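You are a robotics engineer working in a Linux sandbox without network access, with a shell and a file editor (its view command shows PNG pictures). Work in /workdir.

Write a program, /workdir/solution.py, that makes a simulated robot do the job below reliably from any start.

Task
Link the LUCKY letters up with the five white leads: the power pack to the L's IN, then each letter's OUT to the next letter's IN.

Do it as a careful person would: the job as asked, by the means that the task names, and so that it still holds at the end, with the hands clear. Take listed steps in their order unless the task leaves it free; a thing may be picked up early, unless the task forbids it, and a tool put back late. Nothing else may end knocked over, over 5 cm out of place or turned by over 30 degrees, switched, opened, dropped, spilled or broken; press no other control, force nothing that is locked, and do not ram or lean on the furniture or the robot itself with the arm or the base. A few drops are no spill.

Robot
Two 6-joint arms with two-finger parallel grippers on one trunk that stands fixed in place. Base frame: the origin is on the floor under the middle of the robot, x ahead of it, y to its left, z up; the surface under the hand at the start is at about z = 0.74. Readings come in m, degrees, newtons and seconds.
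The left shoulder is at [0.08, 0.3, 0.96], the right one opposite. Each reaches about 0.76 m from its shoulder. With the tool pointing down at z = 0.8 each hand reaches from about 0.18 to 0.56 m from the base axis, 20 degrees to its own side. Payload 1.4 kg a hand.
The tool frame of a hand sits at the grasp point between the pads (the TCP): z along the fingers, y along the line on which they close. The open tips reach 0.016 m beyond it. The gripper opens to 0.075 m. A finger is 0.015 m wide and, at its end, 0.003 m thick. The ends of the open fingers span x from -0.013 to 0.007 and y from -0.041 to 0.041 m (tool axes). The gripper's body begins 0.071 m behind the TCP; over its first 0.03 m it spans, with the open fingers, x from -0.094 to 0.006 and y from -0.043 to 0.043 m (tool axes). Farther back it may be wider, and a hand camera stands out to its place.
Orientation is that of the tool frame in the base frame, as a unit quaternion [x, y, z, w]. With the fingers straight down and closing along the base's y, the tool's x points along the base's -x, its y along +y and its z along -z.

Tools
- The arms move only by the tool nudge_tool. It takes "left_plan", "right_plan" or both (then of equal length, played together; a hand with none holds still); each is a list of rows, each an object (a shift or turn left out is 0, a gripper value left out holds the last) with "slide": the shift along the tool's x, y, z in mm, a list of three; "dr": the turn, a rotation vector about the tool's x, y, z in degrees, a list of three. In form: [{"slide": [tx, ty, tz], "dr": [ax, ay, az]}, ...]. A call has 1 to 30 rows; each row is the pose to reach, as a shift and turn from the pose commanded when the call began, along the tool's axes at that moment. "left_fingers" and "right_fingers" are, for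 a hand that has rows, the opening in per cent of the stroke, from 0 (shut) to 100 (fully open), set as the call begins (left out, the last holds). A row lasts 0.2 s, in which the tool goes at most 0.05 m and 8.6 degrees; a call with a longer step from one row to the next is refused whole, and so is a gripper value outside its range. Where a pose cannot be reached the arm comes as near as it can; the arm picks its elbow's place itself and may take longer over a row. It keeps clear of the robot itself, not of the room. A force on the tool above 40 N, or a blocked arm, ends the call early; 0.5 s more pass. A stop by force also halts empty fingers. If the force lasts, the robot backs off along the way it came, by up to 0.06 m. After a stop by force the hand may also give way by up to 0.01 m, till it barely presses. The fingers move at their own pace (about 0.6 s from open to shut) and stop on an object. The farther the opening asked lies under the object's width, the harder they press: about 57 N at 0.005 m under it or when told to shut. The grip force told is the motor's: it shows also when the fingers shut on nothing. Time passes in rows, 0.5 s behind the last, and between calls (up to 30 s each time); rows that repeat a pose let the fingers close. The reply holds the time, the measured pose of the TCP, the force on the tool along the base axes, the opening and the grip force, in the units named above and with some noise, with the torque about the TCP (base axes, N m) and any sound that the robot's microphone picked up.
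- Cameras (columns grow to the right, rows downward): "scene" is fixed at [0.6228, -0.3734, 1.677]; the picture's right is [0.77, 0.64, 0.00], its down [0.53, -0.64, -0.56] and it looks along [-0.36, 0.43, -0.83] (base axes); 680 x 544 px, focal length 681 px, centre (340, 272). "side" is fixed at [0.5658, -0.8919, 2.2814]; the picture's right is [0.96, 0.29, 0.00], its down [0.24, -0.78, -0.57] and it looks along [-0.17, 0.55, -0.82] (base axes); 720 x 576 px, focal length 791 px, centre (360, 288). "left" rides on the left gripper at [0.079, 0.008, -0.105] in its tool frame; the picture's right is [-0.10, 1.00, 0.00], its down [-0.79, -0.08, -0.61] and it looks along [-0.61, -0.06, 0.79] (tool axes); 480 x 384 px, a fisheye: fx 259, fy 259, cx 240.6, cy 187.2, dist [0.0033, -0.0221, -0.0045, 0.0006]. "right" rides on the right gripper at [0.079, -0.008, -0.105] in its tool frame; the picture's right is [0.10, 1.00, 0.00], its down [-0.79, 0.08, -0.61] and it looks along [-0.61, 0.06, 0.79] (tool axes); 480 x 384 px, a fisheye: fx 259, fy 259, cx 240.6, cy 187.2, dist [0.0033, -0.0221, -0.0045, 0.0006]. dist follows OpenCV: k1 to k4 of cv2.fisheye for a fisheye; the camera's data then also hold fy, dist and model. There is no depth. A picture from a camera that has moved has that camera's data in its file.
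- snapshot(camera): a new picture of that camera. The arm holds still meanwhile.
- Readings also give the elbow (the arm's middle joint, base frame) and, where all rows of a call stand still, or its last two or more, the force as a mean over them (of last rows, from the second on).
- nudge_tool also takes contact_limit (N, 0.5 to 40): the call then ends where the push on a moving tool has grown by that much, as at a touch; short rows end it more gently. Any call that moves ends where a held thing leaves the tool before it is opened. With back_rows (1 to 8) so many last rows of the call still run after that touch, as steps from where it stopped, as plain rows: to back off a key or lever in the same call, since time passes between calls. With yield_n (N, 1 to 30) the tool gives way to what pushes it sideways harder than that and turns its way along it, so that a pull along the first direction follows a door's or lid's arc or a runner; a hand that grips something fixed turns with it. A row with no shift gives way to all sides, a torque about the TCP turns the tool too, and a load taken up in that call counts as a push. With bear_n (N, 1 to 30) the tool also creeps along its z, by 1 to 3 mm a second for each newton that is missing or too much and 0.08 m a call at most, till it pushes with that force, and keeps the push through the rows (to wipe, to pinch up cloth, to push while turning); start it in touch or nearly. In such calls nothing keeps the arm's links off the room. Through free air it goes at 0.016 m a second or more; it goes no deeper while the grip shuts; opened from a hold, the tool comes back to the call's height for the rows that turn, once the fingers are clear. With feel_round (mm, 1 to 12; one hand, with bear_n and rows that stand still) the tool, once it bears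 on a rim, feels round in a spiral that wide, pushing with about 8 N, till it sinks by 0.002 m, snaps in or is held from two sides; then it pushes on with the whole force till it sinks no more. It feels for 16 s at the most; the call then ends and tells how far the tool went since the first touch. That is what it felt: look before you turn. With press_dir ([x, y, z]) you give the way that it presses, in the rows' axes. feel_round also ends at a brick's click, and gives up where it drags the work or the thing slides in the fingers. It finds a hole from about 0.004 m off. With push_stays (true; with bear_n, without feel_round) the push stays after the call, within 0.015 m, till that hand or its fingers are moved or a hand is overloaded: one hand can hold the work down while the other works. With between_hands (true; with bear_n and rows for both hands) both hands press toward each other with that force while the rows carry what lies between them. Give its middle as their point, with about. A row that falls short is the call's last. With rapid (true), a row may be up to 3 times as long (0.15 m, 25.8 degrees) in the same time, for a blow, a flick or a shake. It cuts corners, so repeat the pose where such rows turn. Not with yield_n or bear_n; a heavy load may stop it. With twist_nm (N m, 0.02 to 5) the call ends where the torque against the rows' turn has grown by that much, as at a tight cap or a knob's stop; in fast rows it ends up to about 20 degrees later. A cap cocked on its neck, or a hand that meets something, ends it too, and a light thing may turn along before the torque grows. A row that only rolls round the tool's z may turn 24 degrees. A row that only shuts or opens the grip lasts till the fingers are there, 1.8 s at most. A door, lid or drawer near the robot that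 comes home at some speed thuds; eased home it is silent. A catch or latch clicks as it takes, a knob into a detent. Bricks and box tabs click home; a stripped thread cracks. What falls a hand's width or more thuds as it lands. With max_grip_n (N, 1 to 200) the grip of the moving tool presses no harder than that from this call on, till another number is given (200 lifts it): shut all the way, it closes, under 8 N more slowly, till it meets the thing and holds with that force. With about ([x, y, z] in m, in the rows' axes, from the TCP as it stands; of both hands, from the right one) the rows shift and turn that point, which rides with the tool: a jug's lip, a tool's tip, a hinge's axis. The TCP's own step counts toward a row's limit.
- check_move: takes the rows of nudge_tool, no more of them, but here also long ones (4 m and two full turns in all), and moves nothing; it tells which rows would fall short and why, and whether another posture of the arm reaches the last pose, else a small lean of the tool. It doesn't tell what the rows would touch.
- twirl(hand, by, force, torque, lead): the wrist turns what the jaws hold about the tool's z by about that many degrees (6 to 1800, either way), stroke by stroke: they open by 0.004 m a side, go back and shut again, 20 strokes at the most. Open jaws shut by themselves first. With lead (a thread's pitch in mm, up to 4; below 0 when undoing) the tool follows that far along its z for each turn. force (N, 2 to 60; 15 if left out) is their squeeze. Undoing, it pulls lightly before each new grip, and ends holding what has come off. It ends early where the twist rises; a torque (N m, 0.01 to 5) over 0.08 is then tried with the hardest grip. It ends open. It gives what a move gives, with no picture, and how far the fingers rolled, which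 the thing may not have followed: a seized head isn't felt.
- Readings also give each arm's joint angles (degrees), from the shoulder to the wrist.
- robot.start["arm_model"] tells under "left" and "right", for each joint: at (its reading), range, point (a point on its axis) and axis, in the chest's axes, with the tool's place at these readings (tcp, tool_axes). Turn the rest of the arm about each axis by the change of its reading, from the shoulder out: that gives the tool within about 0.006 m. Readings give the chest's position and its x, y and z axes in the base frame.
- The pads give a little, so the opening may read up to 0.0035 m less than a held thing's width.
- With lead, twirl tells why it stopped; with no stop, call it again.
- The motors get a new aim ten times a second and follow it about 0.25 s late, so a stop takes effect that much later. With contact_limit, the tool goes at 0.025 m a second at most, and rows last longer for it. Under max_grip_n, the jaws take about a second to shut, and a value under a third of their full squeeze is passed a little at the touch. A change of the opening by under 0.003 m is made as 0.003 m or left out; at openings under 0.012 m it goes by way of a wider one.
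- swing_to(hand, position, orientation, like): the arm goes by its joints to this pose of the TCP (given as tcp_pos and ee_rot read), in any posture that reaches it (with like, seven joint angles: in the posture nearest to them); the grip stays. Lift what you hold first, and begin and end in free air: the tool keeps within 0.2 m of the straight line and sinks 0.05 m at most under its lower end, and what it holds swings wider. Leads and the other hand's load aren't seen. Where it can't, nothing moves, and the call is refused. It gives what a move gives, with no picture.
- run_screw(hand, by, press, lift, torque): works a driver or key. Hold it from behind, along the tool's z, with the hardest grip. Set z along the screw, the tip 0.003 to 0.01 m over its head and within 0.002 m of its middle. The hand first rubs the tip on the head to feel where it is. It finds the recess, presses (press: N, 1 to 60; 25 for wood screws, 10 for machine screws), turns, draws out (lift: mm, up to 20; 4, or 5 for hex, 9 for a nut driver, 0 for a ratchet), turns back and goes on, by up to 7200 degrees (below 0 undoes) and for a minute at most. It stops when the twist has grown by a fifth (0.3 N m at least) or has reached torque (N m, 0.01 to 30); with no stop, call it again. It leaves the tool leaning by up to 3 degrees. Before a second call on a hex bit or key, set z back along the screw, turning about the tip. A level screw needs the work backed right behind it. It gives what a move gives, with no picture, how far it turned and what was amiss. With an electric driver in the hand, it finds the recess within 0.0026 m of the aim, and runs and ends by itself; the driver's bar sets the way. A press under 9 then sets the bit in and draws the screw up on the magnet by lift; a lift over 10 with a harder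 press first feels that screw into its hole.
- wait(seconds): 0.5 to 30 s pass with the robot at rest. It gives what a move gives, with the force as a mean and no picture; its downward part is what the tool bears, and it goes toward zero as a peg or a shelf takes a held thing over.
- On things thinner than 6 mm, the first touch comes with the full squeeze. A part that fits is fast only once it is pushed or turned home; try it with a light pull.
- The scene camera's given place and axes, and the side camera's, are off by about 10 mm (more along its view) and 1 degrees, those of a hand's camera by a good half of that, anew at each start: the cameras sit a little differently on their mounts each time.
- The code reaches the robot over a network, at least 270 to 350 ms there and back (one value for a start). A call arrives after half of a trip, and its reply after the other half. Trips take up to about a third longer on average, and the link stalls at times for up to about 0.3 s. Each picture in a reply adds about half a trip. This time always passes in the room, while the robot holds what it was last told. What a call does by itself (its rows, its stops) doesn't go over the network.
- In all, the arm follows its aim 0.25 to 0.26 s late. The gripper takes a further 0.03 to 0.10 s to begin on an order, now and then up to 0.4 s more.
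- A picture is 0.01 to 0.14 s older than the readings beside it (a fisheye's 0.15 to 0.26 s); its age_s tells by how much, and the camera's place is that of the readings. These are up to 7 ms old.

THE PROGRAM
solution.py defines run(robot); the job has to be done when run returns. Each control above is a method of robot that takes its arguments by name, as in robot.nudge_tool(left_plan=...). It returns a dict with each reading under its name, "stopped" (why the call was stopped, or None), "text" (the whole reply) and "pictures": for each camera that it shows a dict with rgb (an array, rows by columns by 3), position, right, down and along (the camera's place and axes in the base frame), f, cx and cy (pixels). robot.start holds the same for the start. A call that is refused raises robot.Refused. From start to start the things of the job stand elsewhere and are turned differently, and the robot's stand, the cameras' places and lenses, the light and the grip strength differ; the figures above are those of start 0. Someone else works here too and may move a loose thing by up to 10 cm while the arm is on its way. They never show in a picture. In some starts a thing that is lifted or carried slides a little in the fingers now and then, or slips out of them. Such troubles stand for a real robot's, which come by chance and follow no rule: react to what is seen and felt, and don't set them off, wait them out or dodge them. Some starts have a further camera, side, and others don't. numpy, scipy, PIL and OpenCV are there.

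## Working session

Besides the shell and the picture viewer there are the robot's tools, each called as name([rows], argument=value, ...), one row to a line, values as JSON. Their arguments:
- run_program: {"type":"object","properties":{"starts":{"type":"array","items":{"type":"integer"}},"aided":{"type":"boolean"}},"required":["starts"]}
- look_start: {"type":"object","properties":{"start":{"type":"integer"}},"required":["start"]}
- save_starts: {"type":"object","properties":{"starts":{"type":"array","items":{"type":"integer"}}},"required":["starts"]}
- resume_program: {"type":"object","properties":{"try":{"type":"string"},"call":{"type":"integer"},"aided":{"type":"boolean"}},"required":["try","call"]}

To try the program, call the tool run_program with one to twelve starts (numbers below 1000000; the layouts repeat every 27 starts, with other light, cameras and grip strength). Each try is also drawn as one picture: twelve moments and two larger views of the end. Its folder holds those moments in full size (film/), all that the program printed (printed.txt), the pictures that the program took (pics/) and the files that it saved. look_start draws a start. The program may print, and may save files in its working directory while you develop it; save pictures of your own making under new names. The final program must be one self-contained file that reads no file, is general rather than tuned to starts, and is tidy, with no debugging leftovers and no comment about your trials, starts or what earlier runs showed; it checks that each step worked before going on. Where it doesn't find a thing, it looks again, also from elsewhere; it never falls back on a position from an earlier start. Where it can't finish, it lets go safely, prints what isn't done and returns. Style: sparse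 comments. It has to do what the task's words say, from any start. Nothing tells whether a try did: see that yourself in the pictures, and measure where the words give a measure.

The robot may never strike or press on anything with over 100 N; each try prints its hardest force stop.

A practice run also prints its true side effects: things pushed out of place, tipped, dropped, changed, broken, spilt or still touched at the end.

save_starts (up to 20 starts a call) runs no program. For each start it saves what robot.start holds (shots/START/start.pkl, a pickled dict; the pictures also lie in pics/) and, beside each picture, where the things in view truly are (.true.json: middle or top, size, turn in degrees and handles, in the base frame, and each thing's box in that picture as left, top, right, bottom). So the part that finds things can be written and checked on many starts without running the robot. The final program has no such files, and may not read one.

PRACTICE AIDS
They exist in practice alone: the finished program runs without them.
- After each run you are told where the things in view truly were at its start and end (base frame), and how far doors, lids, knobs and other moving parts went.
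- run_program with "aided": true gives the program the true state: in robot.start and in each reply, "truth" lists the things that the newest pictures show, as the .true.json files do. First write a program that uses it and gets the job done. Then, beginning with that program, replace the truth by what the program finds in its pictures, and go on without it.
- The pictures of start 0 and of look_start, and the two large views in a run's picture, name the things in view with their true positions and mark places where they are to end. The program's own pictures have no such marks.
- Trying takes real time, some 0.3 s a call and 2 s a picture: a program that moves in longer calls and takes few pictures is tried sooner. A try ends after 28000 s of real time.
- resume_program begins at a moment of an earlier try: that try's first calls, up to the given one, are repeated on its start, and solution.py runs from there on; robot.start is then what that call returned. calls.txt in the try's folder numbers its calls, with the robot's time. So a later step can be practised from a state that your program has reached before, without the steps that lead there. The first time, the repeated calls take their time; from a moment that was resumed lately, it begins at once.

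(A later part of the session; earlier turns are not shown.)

View /workdir/v/a.png

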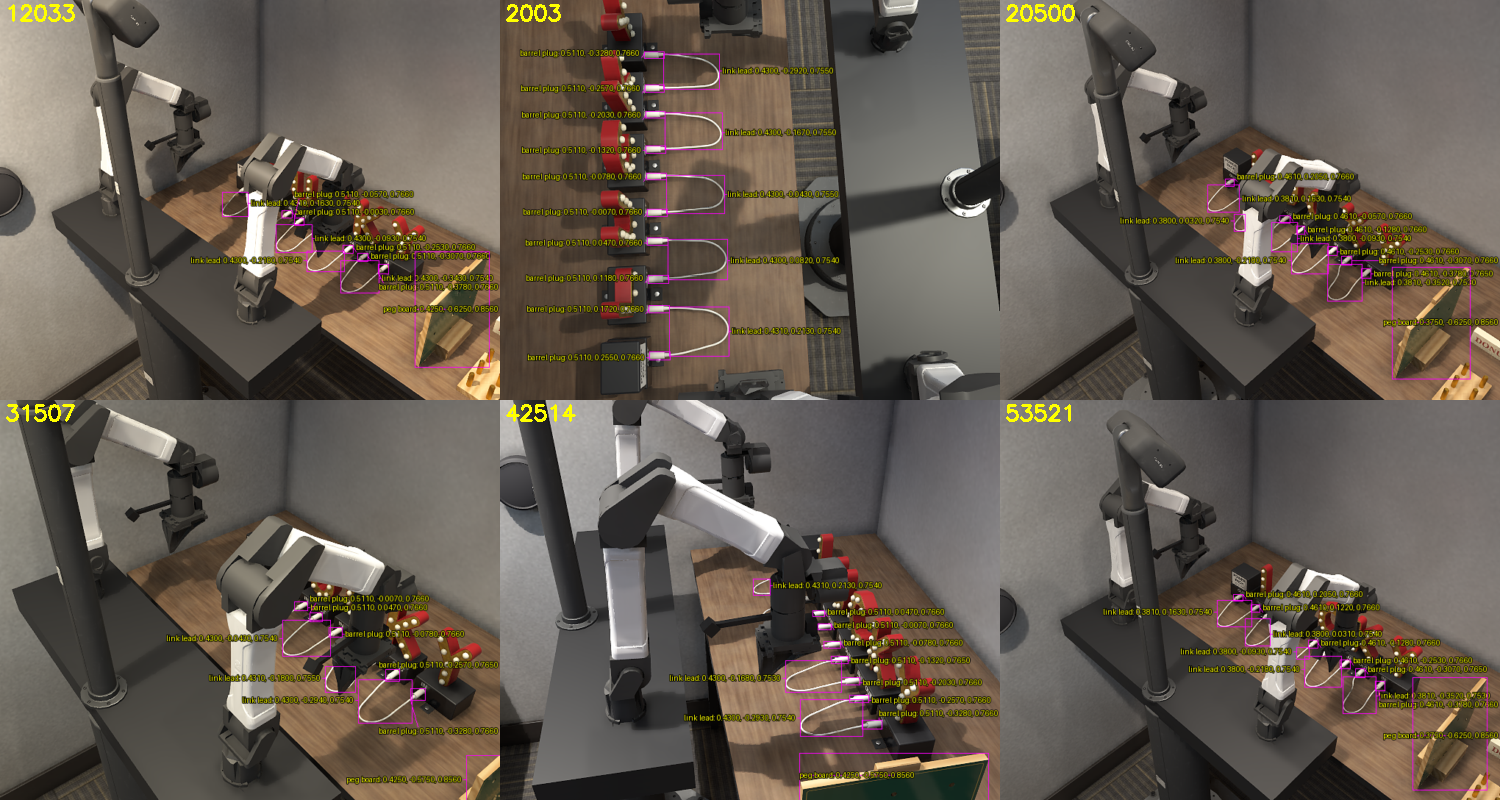

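run_program(starts=[270000,351002,432008,513012,594020,675023])

```text
start 270000: the program ran to its end; ended at 763 s after 515 calls; force stops 0; side effects: none; picture: runs/025_start270000/film.png
truly, at the start (base frame, m): link lead middle [0.304, 0.309, 0.743]; barrel plug middle [0.384, 0.342, 0.746], turned -83.0 degrees; barrel plug middle [0.389, 0.294, 0.746], turned -83.0 degrees; link lead middle [0.292, 0.221, 0.743]; barrel plug middle [0.377, 0.212, 0.746], turned -112.0 degrees; barrel plug middle [0.36, 0.168, 0.746], turned -112.0 degrees; link lead middle [0.24, 0.073, 0.743]; barrel plug middle [0.325, 0.088, 0.746], turned -96.0 degrees; barrel plug middle [0.32, 0.04, 0.746], turned -96.0 degrees; link lead middle [0.254, -0.11, 0.743]; barrel plug middle [0.312, -0.046, 0.746], turned -58.0 degrees; barrel plug middle [0.337, -0.086, 0.746], turned -58.0 degrees; link lead middle [0.249, -0.217, 0.743]; barrel plug middle [0.32, -0.169, 0.746], turned -72.0 degrees; barrel plug middle [0.335, -0.214, 0.746], turned -72.0 degrees; peg board middle [0.375, -0.475, 0.856], turned 0.0 degrees
truly, at the end (base frame, m): link lead middle [0.381, 0.314, 0.754]; barrel plug middle [0.461, 0.355, 0.766], turned -90.0 degrees; barrel plug middle [0.461, 0.272, 0.766], turned -90.0 degrees; link lead middle [0.38, 0.182, 0.754]; barrel plug middle [0.461, 0.218, 0.766], turned -90.0 degrees; barrel plug middle [0.461, 0.147, 0.766], turned -90.0 degrees; link lead middle [0.38, 0.058, 0.754]; barrel plug middle [0.461, 0.093, 0.766], turned -90.0 degrees; barrel plug middle [0.461, 0.022, 0.766], turned -90.0 degrees; link lead middle [0.38, -0.068, 0.754]; barrel plug middle [0.461, -0.032, 0.766], turned -90.0 degrees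; barrel plug middle [0.461, -0.103, 0.766], turned -89.0 degrees; link lead middle [0.38, -0.192, 0.754]; barrel plug middle [0.461, -0.157, 0.766], turned -90.0 degrees; barrel plug middle [0.461, -0.228, 0.766], turned -90.0 degrees; peg board middle [0.375, -0.475, 0.856], turned 0.0 degrees

start 351002: the program ran to its end; ended at 791 s after 504 calls; force stops 0; side effects: none; picture: runs/025_start351002/film.png
truly, at the start (base frame, m): link lead middle [0.243, 0.212, 0.743]; barrel plug middle [0.329, 0.212, 0.746], turned -106.0 degrees; barrel plug middle [0.316, 0.166, 0.746], turned -106.0 degrees; link lead middle [0.28, 0.025, 0.743]; barrel plug middle [0.343, 0.084, 0.746], turned -62.0 degrees; barrel plug middle [0.365, 0.041, 0.746], turned -62.0 degrees; link lead middle [0.283, -0.06, 0.743]; barrel plug middle [0.368, -0.051, 0.746], turned -100.0 degrees; barrel plug middle [0.36, -0.098, 0.746], turned -100.0 degrees; link lead middle [0.262, -0.202, 0.743]; barrel plug middle [0.345, -0.179, 0.746], turned -91.0 degrees; barrel plug middle [0.345, -0.227, 0.746], turned -91.0 degrees; link lead middle [0.292, -0.347, 0.743]; barrel plug middle [0.364, -0.3, 0.746], turned -73.0 degrees; barrel plug middle [0.378, -0.346, 0.746], turned -73.0 degrees; peg board middle [0.375, -0.625, 0.856], turned 0.0 degrees
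truly, at the end (base frame, m): link lead middle [0.381, 0.163, 0.754]; barrel plug middle [0.461, 0.205, 0.766], turned -90.0 degrees; barrel plug middle [0.461, 0.122, 0.766], turned -91.0 degrees; link lead middle [0.38, 0.032, 0.753]; barrel plug middle [0.461, 0.068, 0.765], turned -91.0 degrees; barrel plug middle [0.461, -0.003, 0.766], turned -90.0 degrees; link lead middle [0.38, -0.093, 0.755]; barrel plug middle [0.461, -0.057, 0.766], turned -90.0 degrees; barrel plug middle [0.461, -0.128, 0.766], turned -89.0 degrees; link lead middle [0.38, -0.218, 0.754]; barrel plug middle [0.461, -0.182, 0.766], turned -90.0 degrees; barrel plug middle [0.461, -0.253, 0.766], turned -90.0 degrees; link lead middle [0.38, -0.342, 0.755]; barrel plug middle [0.461, -0.307, 0.766], turned -90.0 degrees; barrel plug middle [0.461, -0.378, 0.766], turned -90.0 degrees; peg board middle [0.375, -0.625, 0.856], turned 0.0 degrees

start 432008: the program ran to its end; ended at 853 s after 523 calls; force stops 0; side effects: none; picture: runs/025_start432008/film.png
truly, at the start (base frame, m): link lead middle [0.259, 0.298, 0.743]; barrel plug middle [0.34, 0.328, 0.746], turned -86.0 degrees; barrel plug middle [0.343, 0.28, 0.746], turned -86.0 degrees; link lead middle [0.318, 0.206, 0.743]; barrel plug middle [0.397, 0.24, 0.746], turned -83.0 degrees; barrel plug middle [0.403, 0.193, 0.746], turned -83.0 degrees; link lead middle [0.315, 0.055, 0.743]; barrel plug middle [0.4, 0.071, 0.746], turned -95.0 degrees; barrel plug middle [0.395, 0.023, 0.746], turned -95.0 degrees; link lead middle [0.417, -0.067, 0.743]; barrel plug middle [0.501, -0.045, 0.746], turned -92.0 degrees; barrel plug middle [0.499, -0.093, 0.746], turned -92.0 degrees; link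 lead middle [0.385, -0.168, 0.743]; barrel plug middle [0.462, -0.129, 0.746], turned -79.0 degrees; barrel plug middle [0.471, -0.177, 0.746], turned -79.0 degrees; peg board middle [0.425, -0.475, 0.856], turned 0.0 degrees
truly, at the end (base frame, m): link lead middle [0.431, 0.313, 0.755]; barrel plug middle [0.511, 0.355, 0.766], turned -90.0 degrees; barrel plug middle [0.511, 0.272, 0.766], turned -90.0 degrees; link lead middle [0.43, 0.182, 0.754]; barrel plug middle [0.511, 0.218, 0.766], turned -90.0 degrees; barrel plug middle [0.511, 0.147, 0.766], turned -90.0 degrees; link lead middle [0.43, 0.057, 0.754]; barrel plug middle [0.511, 0.093, 0.766], turned -90.0 degrees; barrel plug middle [0.511, 0.022, 0.766], turned -90.0 degrees; link lead middle [0.43, -0.068, 0.755]; barrel plug middle [0.511, -0.032, 0.766], turned -90.0 degrees; barrel plug middle [0.511, -0.103, 0.766], turned -90.0 degrees; link lead middle [0.43, -0.192, 0.753]; barrel plug middle [0.511, -0.157, 0.766], turned -90.0 degrees; barrel plug middle [0.511, -0.228, 0.766], turned -90.0 degrees; peg board middle [0.425, -0.475, 0.856], turned 0.0 degrees

start 513012: the program ran to its end; ended at 771 s after 502 calls; force stops 0; side effects: none; picture: runs/025_start513012/film.png
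truly, at the start (base frame, m): link lead middle [0.291, 0.169, 0.743]; barrel plug middle [0.354, 0.228, 0.746], turned -63.0 degrees; barrel plug middle [0.375, 0.185, 0.746], turned -63.0 degrees; link lead middle [0.282, 0.08, 0.743]; barrel plug middle [0.368, 0.082, 0.746], turned -105.0 degrees; barrel plug middle [0.356, 0.035, 0.746], turned -105.0 degrees; link lead middle [0.324, -0.071, 0.743]; barrel plug middle [0.387, -0.013, 0.746], turned -64.0 degrees; barrel plug middle [0.409, -0.056, 0.746], turned -64.0 degrees; link lead middle [0.313, -0.224, 0.744]; barrel plug middle [0.368, -0.158, 0.746], turned -56.0 degrees; barrel plug middle [0.395, -0.197, 0.746], turned -58.0 degrees; link lead middle [0.342, -0.266, 0.743]; barrel plug middle [0.425, -0.287, 0.746], turned -120.0 degrees; barrel plug middle [0.401, -0.329, 0.746], turned -120.0 degrees; peg board middle [0.425, -0.575, 0.856], turned 0.0 degrees
truly, at the end (base frame, m): link lead middle [0.431, 0.214, 0.754]; barrel plug middle [0.511, 0.255, 0.766], turned -90.0 degrees; barrel plug middle [0.511, 0.172, 0.766], turned -90.0 degrees; link lead middle [0.43, 0.083, 0.754]; barrel plug middle [0.511, 0.118, 0.766], turned -90.0 degrees; barrel plug middle [0.511, 0.047, 0.766], turned -90.0 degrees; link lead middle [0.43, -0.042, 0.754]; barrel plug middle [0.511, -0.007, 0.766], turned -90.0 degrees; barrel plug middle [0.511, -0.078, 0.766], turned -90.0 degrees; link lead middle [0.43, -0.167, 0.754]; barrel plug middle [0.511, -0.132, 0.766], turned -90.0 degrees; barrel plug middle [0.511, -0.203, 0.766], turned -91.0 degrees; link lead middle [0.43, -0.293, 0.754]; barrel plug middle [0.511, -0.257, 0.766], turned -91.0 degrees; barrel plug middle [0.511, -0.328, 0.766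], turned -90.0 degrees; peg board middle [0.425, -0.575, 0.856], turned 0.0 degrees

start 594020: the program ran to its end; ended at 831 s after 540 calls; force stops 0; side effects: none; picture: runs/025_start594020/film.png
truly, at the start (base frame, m): link lead middle [0.371, 0.22, 0.743]; barrel plug middle [0.454, 0.243, 0.746], turned -91.0 degrees; barrel plug middle [0.453, 0.195, 0.746], turned -91.0 degrees; link lead middle [0.415, -0.006, 0.743]; barrel plug middle [0.471, 0.059, 0.746], turned -57.0 degrees; barrel plug middle [0.497, 0.019, 0.746], turned -57.0 degrees; link lead middle [0.285, -0.107, 0.743]; barrel plug middle [0.365, -0.076, 0.746], turned -85.0 degrees; barrel plug middle [0.37, -0.123, 0.746], turned -85.0 degrees; link lead middle [0.345, -0.222, 0.747]; barrel plug middle [0.411, -0.182, 0.746], turned 127.0 degrees; barrel plug middle [0.427, -0.242, 0.746], turned 70.0 degrees; link lead middle [0.356, -0.294, 0.743]; barrel plug middle [0.441, -0.309, 0.746], turned -115.0 degrees; barrel plug middle [0.419, -0.352, 0.746], turned -116.0 degrees; peg board middle [0.425, -0.625, 0.856], turned 0.0 degrees
truly, at the end (base frame, m): link lead middle [0.43, 0.163, 0.753]; barrel plug middle [0.511, 0.205, 0.766], turned -90.0 degrees; barrel plug middle [0.511, 0.122, 0.765], turned -90.0 degrees; link lead middle [0.43, 0.033, 0.754]; barrel plug middle [0.511, 0.068, 0.766], turned -89.0 degrees; barrel plug middle [0.511, -0.003, 0.766], turned -90.0 degrees; link lead middle [0.43, -0.093, 0.753]; barrel plug middle [0.511, -0.057, 0.766], turned -90.0 degrees; barrel plug middle [0.511, -0.128, 0.766], turned -89.0 degrees; link lead middle [0.436, -0.219, 0.761]; barrel plug middle [0.511, -0.182, 0.766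], turned 90.0 degrees; barrel plug middle [0.511, -0.253, 0.766], turned 91.0 degrees; link lead middle [0.43, -0.343, 0.754]; barrel plug middle [0.511, -0.307, 0.766], turned -90.0 degrees; barrel plug middle [0.511, -0.378, 0.766], turned -90.0 degrees; peg board middle [0.425, -0.625, 0.856], turned 0.0 degrees

start 675023: the program ran to its end; ended at 936 s after 598 calls; force stops 0; side effects: none; picture: runs/025_start675023/film.png
truly, at the start (base frame, m): link lead middle [0.374, 0.262, 0.743]; barrel plug middle [0.46, 0.265, 0.746], turned -103.0 degrees; barrel plug middle [0.449, 0.219, 0.746], turned -103.0 degrees; link lead middle [0.266, 0.147, 0.743]; barrel plug middle [0.352, 0.157, 0.746], turned -100.0 degrees; barrel plug middle [0.344, 0.109, 0.746], turned -100.0 degrees; link lead middle [0.38, 0.043, 0.743]; barrel plug middle [0.447, 0.097, 0.746], turned -67.0 degrees; barrel plug middle [0.465, 0.053, 0.746], turned -67.0 degrees; link lead middle [0.288, -0.084, 0.743]; barrel plug middle [0.375, -0.081, 0.746], turned -104.0 degrees; barrel plug middle [0.363, -0.128, 0.746], turned -104.0 degrees; link lead middle [0.39, -0.158, 0.743]; barrel plug middle [0.457, -0.102, 0.746], turned -69.0 degrees; barrel plug middle [0.474, -0.146, 0.746], turned -69.0 degrees; peg board middle [0.425, -0.525, 0.856], turned 0.0 degrees
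truly, at the end (base frame, m): link lead middle [0.431, 0.263, 0.754]; barrel plug middle [0.511, 0.305, 0.766], turned -90.0 degrees; barrel plug middle [0.511, 0.222, 0.766], turned -90.0 degrees; link lead middle [0.43, 0.132, 0.757]; barrel plug middle [0.511, 0.168, 0.767], turned -89.0 degrees; barrel plug middle [0.511, 0.097, 0.766], turned -90.0 degrees; link lead middle [0.43, 0.007, 0.754]; barrel plug middle [0.511, 0.043, 0.766], turned -90.0 degrees; barrel plug middle [0.511, -0.028, 0.766], turned -90.0 degrees; link lead middle [0.43, -0.243, 0.754]; barrel plug middle [0.511, -0.207, 0.766], turned -90.0 degrees; barrel plug middle [0.511, -0.278, 0.766], turned -90.0 degrees; link lead middle [0.43, -0.12, 0.754]; barrel plug middle [0.511, -0.082, 0.766], turned -90.0 degrees; barrel plug middle [0.511, -0.153, 0.766], turned -90.0 degrees; peg board middle [0.425, -0.525, 0.856], turned 0.0 degrees
```

```bash
cd /workdir && cmp solution.py final_v2.py && echo same; for d in runs/025*; do echo "$d printed: [$(cat $d/printed.txt)]"; done; cut -d' ' -f4- runs/02[45]*/calls.txt | sort | uniq -c | sort -rn | head
python3 - <<'E'
import glob,cv2,numpy as np
ims=[]
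for d in sorted(glob.glob('/workdir/runs/025*')):
    im=cv2.imread(d+'/film.png')[600:1000,70:570].copy();cv2.putText(im,d.split('start')[1],(5,20),0,.7,(0,255,255),2);ims.append(im)
cv2.imwrite('/workdir/v/a.png',np.vstack([np.hstack(ims[:3]),np.hstack(ims[3:])]))
E
```

```text
same
runs/025_start270000 printed: []
runs/025_start351002 printed: []
runs/025_start432008 printed: []
runs/025_start513012 printed: []
runs/025_start594020 printed: []
runs/025_start675023 printed: []
   4155 nudge_tool
   2344 snapshot
      2 wait
```

View /workdir/v/a.png

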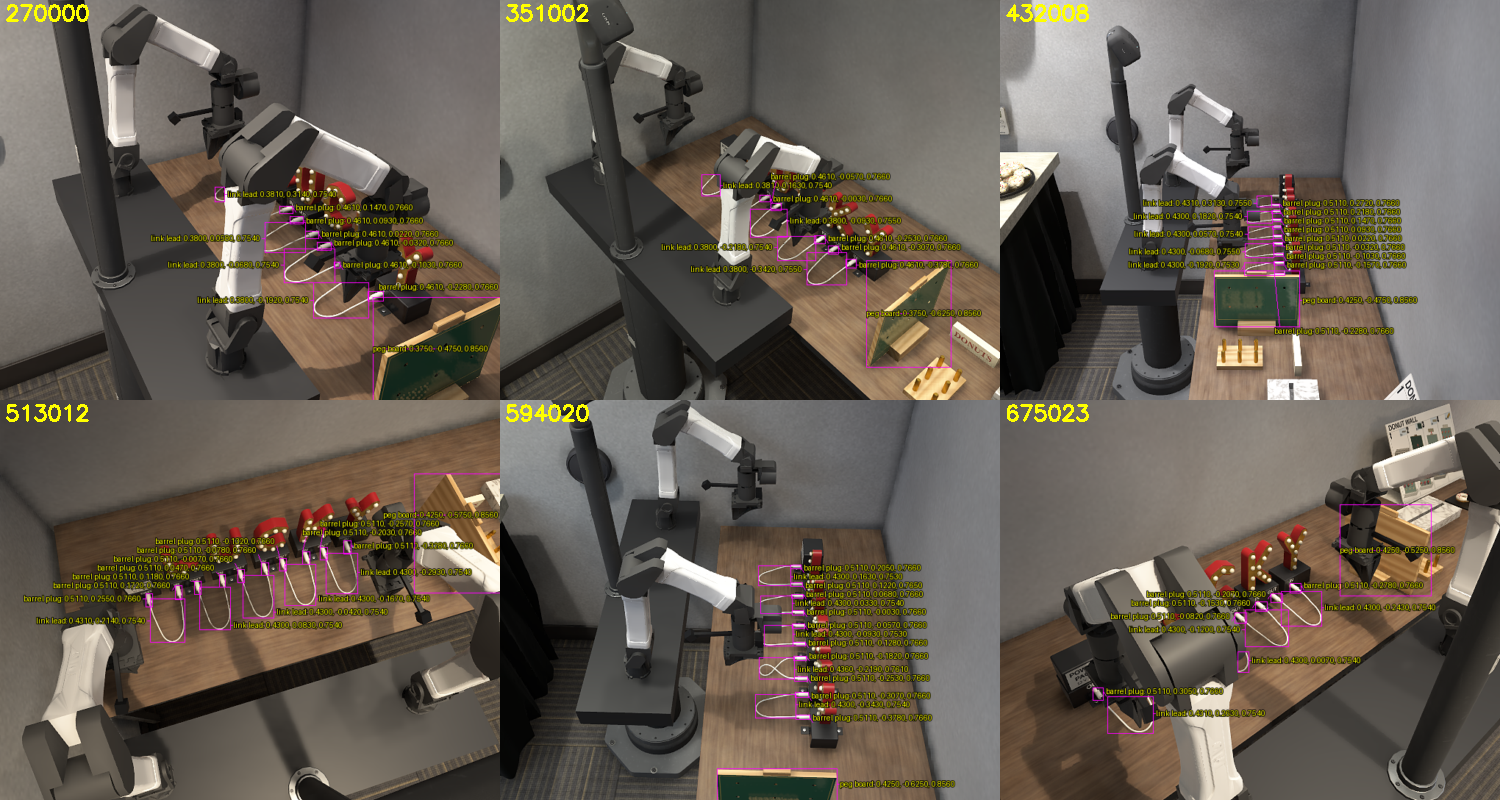

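View /workdir/runs/025_start594020/film.png

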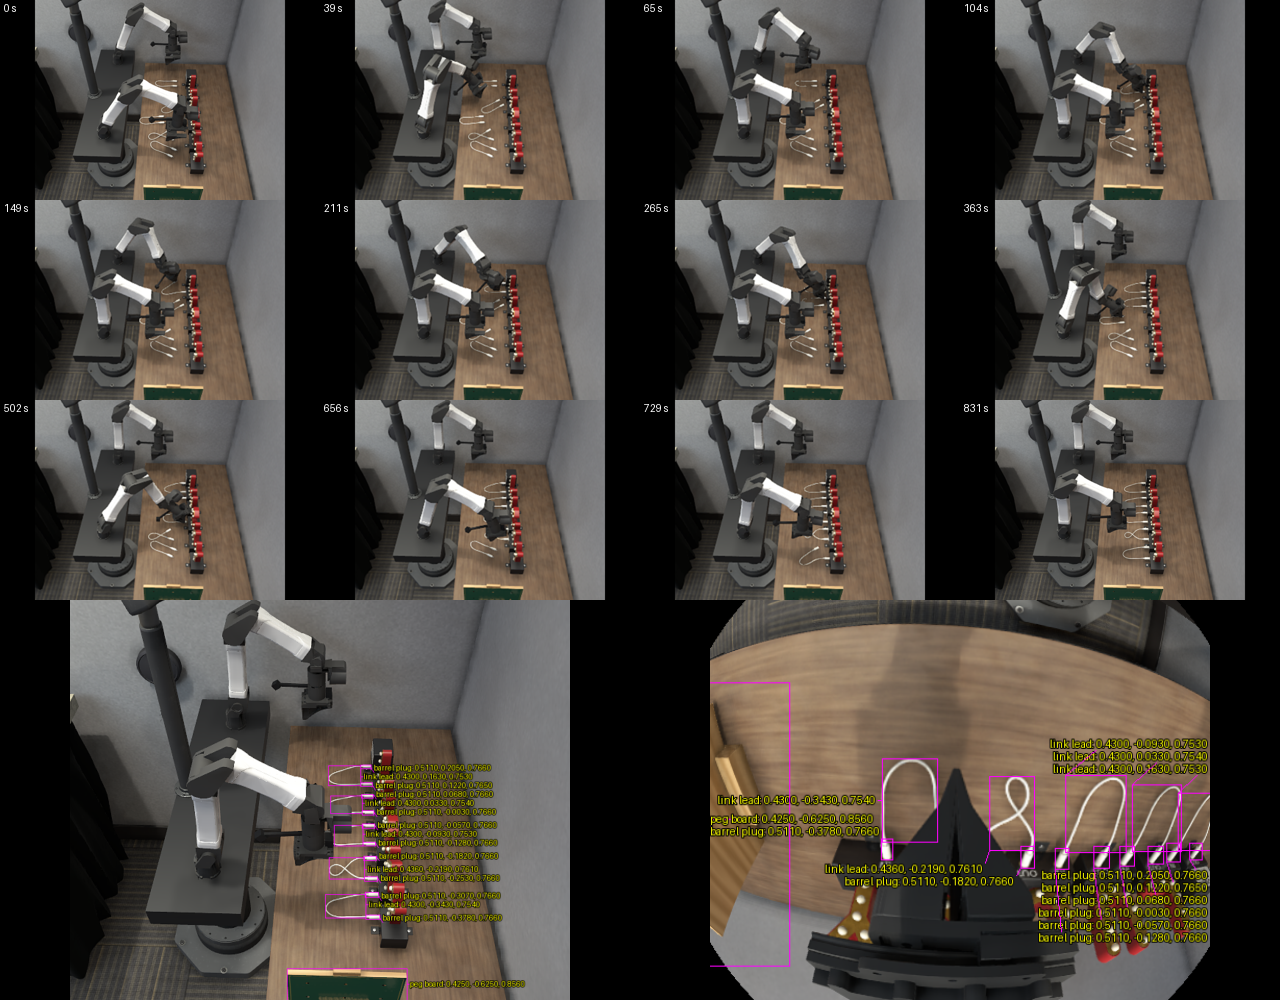

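```bash
cd /workdir && grep -B3 -A2 "wait" runs/02[45]*/calls.txt | cut -c1-160; cmp solution.py runs/025_start594020/solution.py && echo "final file = tested file"; grep -n "#\|import \|open(\|truth" solution.py | cut -c1-150; tail -16 solution.py
```

```text
runs/024_start2003/calls.txt-115 182.0 s nudge_tool
runs/024_start2003/calls.txt-116 183.3 s nudge_tool
runs/024_start2003/calls.txt-117 185.1 s nudge_tool
runs/024_start2003/calls.txt:118 187.0 s wait
runs/024_start2003/calls.txt-119 188.4 s nudge_tool
runs/024_start2003/calls.txt-120 189.9 s nudge_tool
--
runs/024_start31507/calls.txt-518 811.1 s nudge_tool
runs/024_start31507/calls.txt-519 812.4 s nudge_tool
runs/024_start31507/calls.txt-520 814.1 s nudge_tool
runs/024_start31507/calls.txt:521 815.9 s wait
runs/024_start31507/calls.txt-522 817.4 s nudge_tool
runs/024_start31507/calls.txt-523 818.6 s nudge_tool
final file = tested file
2:from itertools import product
4:import cv2
5:import numpy as np
6:from scipy import ndimage as ndi
7:from scipy.optimize import least_squares
8:from scipy.spatial.transform import Rotation
762:        # In free air, a lag beyond the friction means that a stop has put the record of the aim out of step.
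817:            # The plug's rear rim or the socket's can pass for its front, as if it had turned in the fingers.
        for hand in self.hands:
            if not hand.parked and hand.pose()[0][2] < 0.84:
                self.let_go(hand)
            self.park(hand)


def run(robot):
    job = Job(robot)
    try:
        job.work()
    except robot.Refused as refusal:
        print("A move was refused:", refusal)
    job.withdraw()
    for n, done in enumerate(job.done):
        if not done:
            print(f"Not done: the link from the {NAMES[n]} to the {NAMES[n + 1]}.")
```

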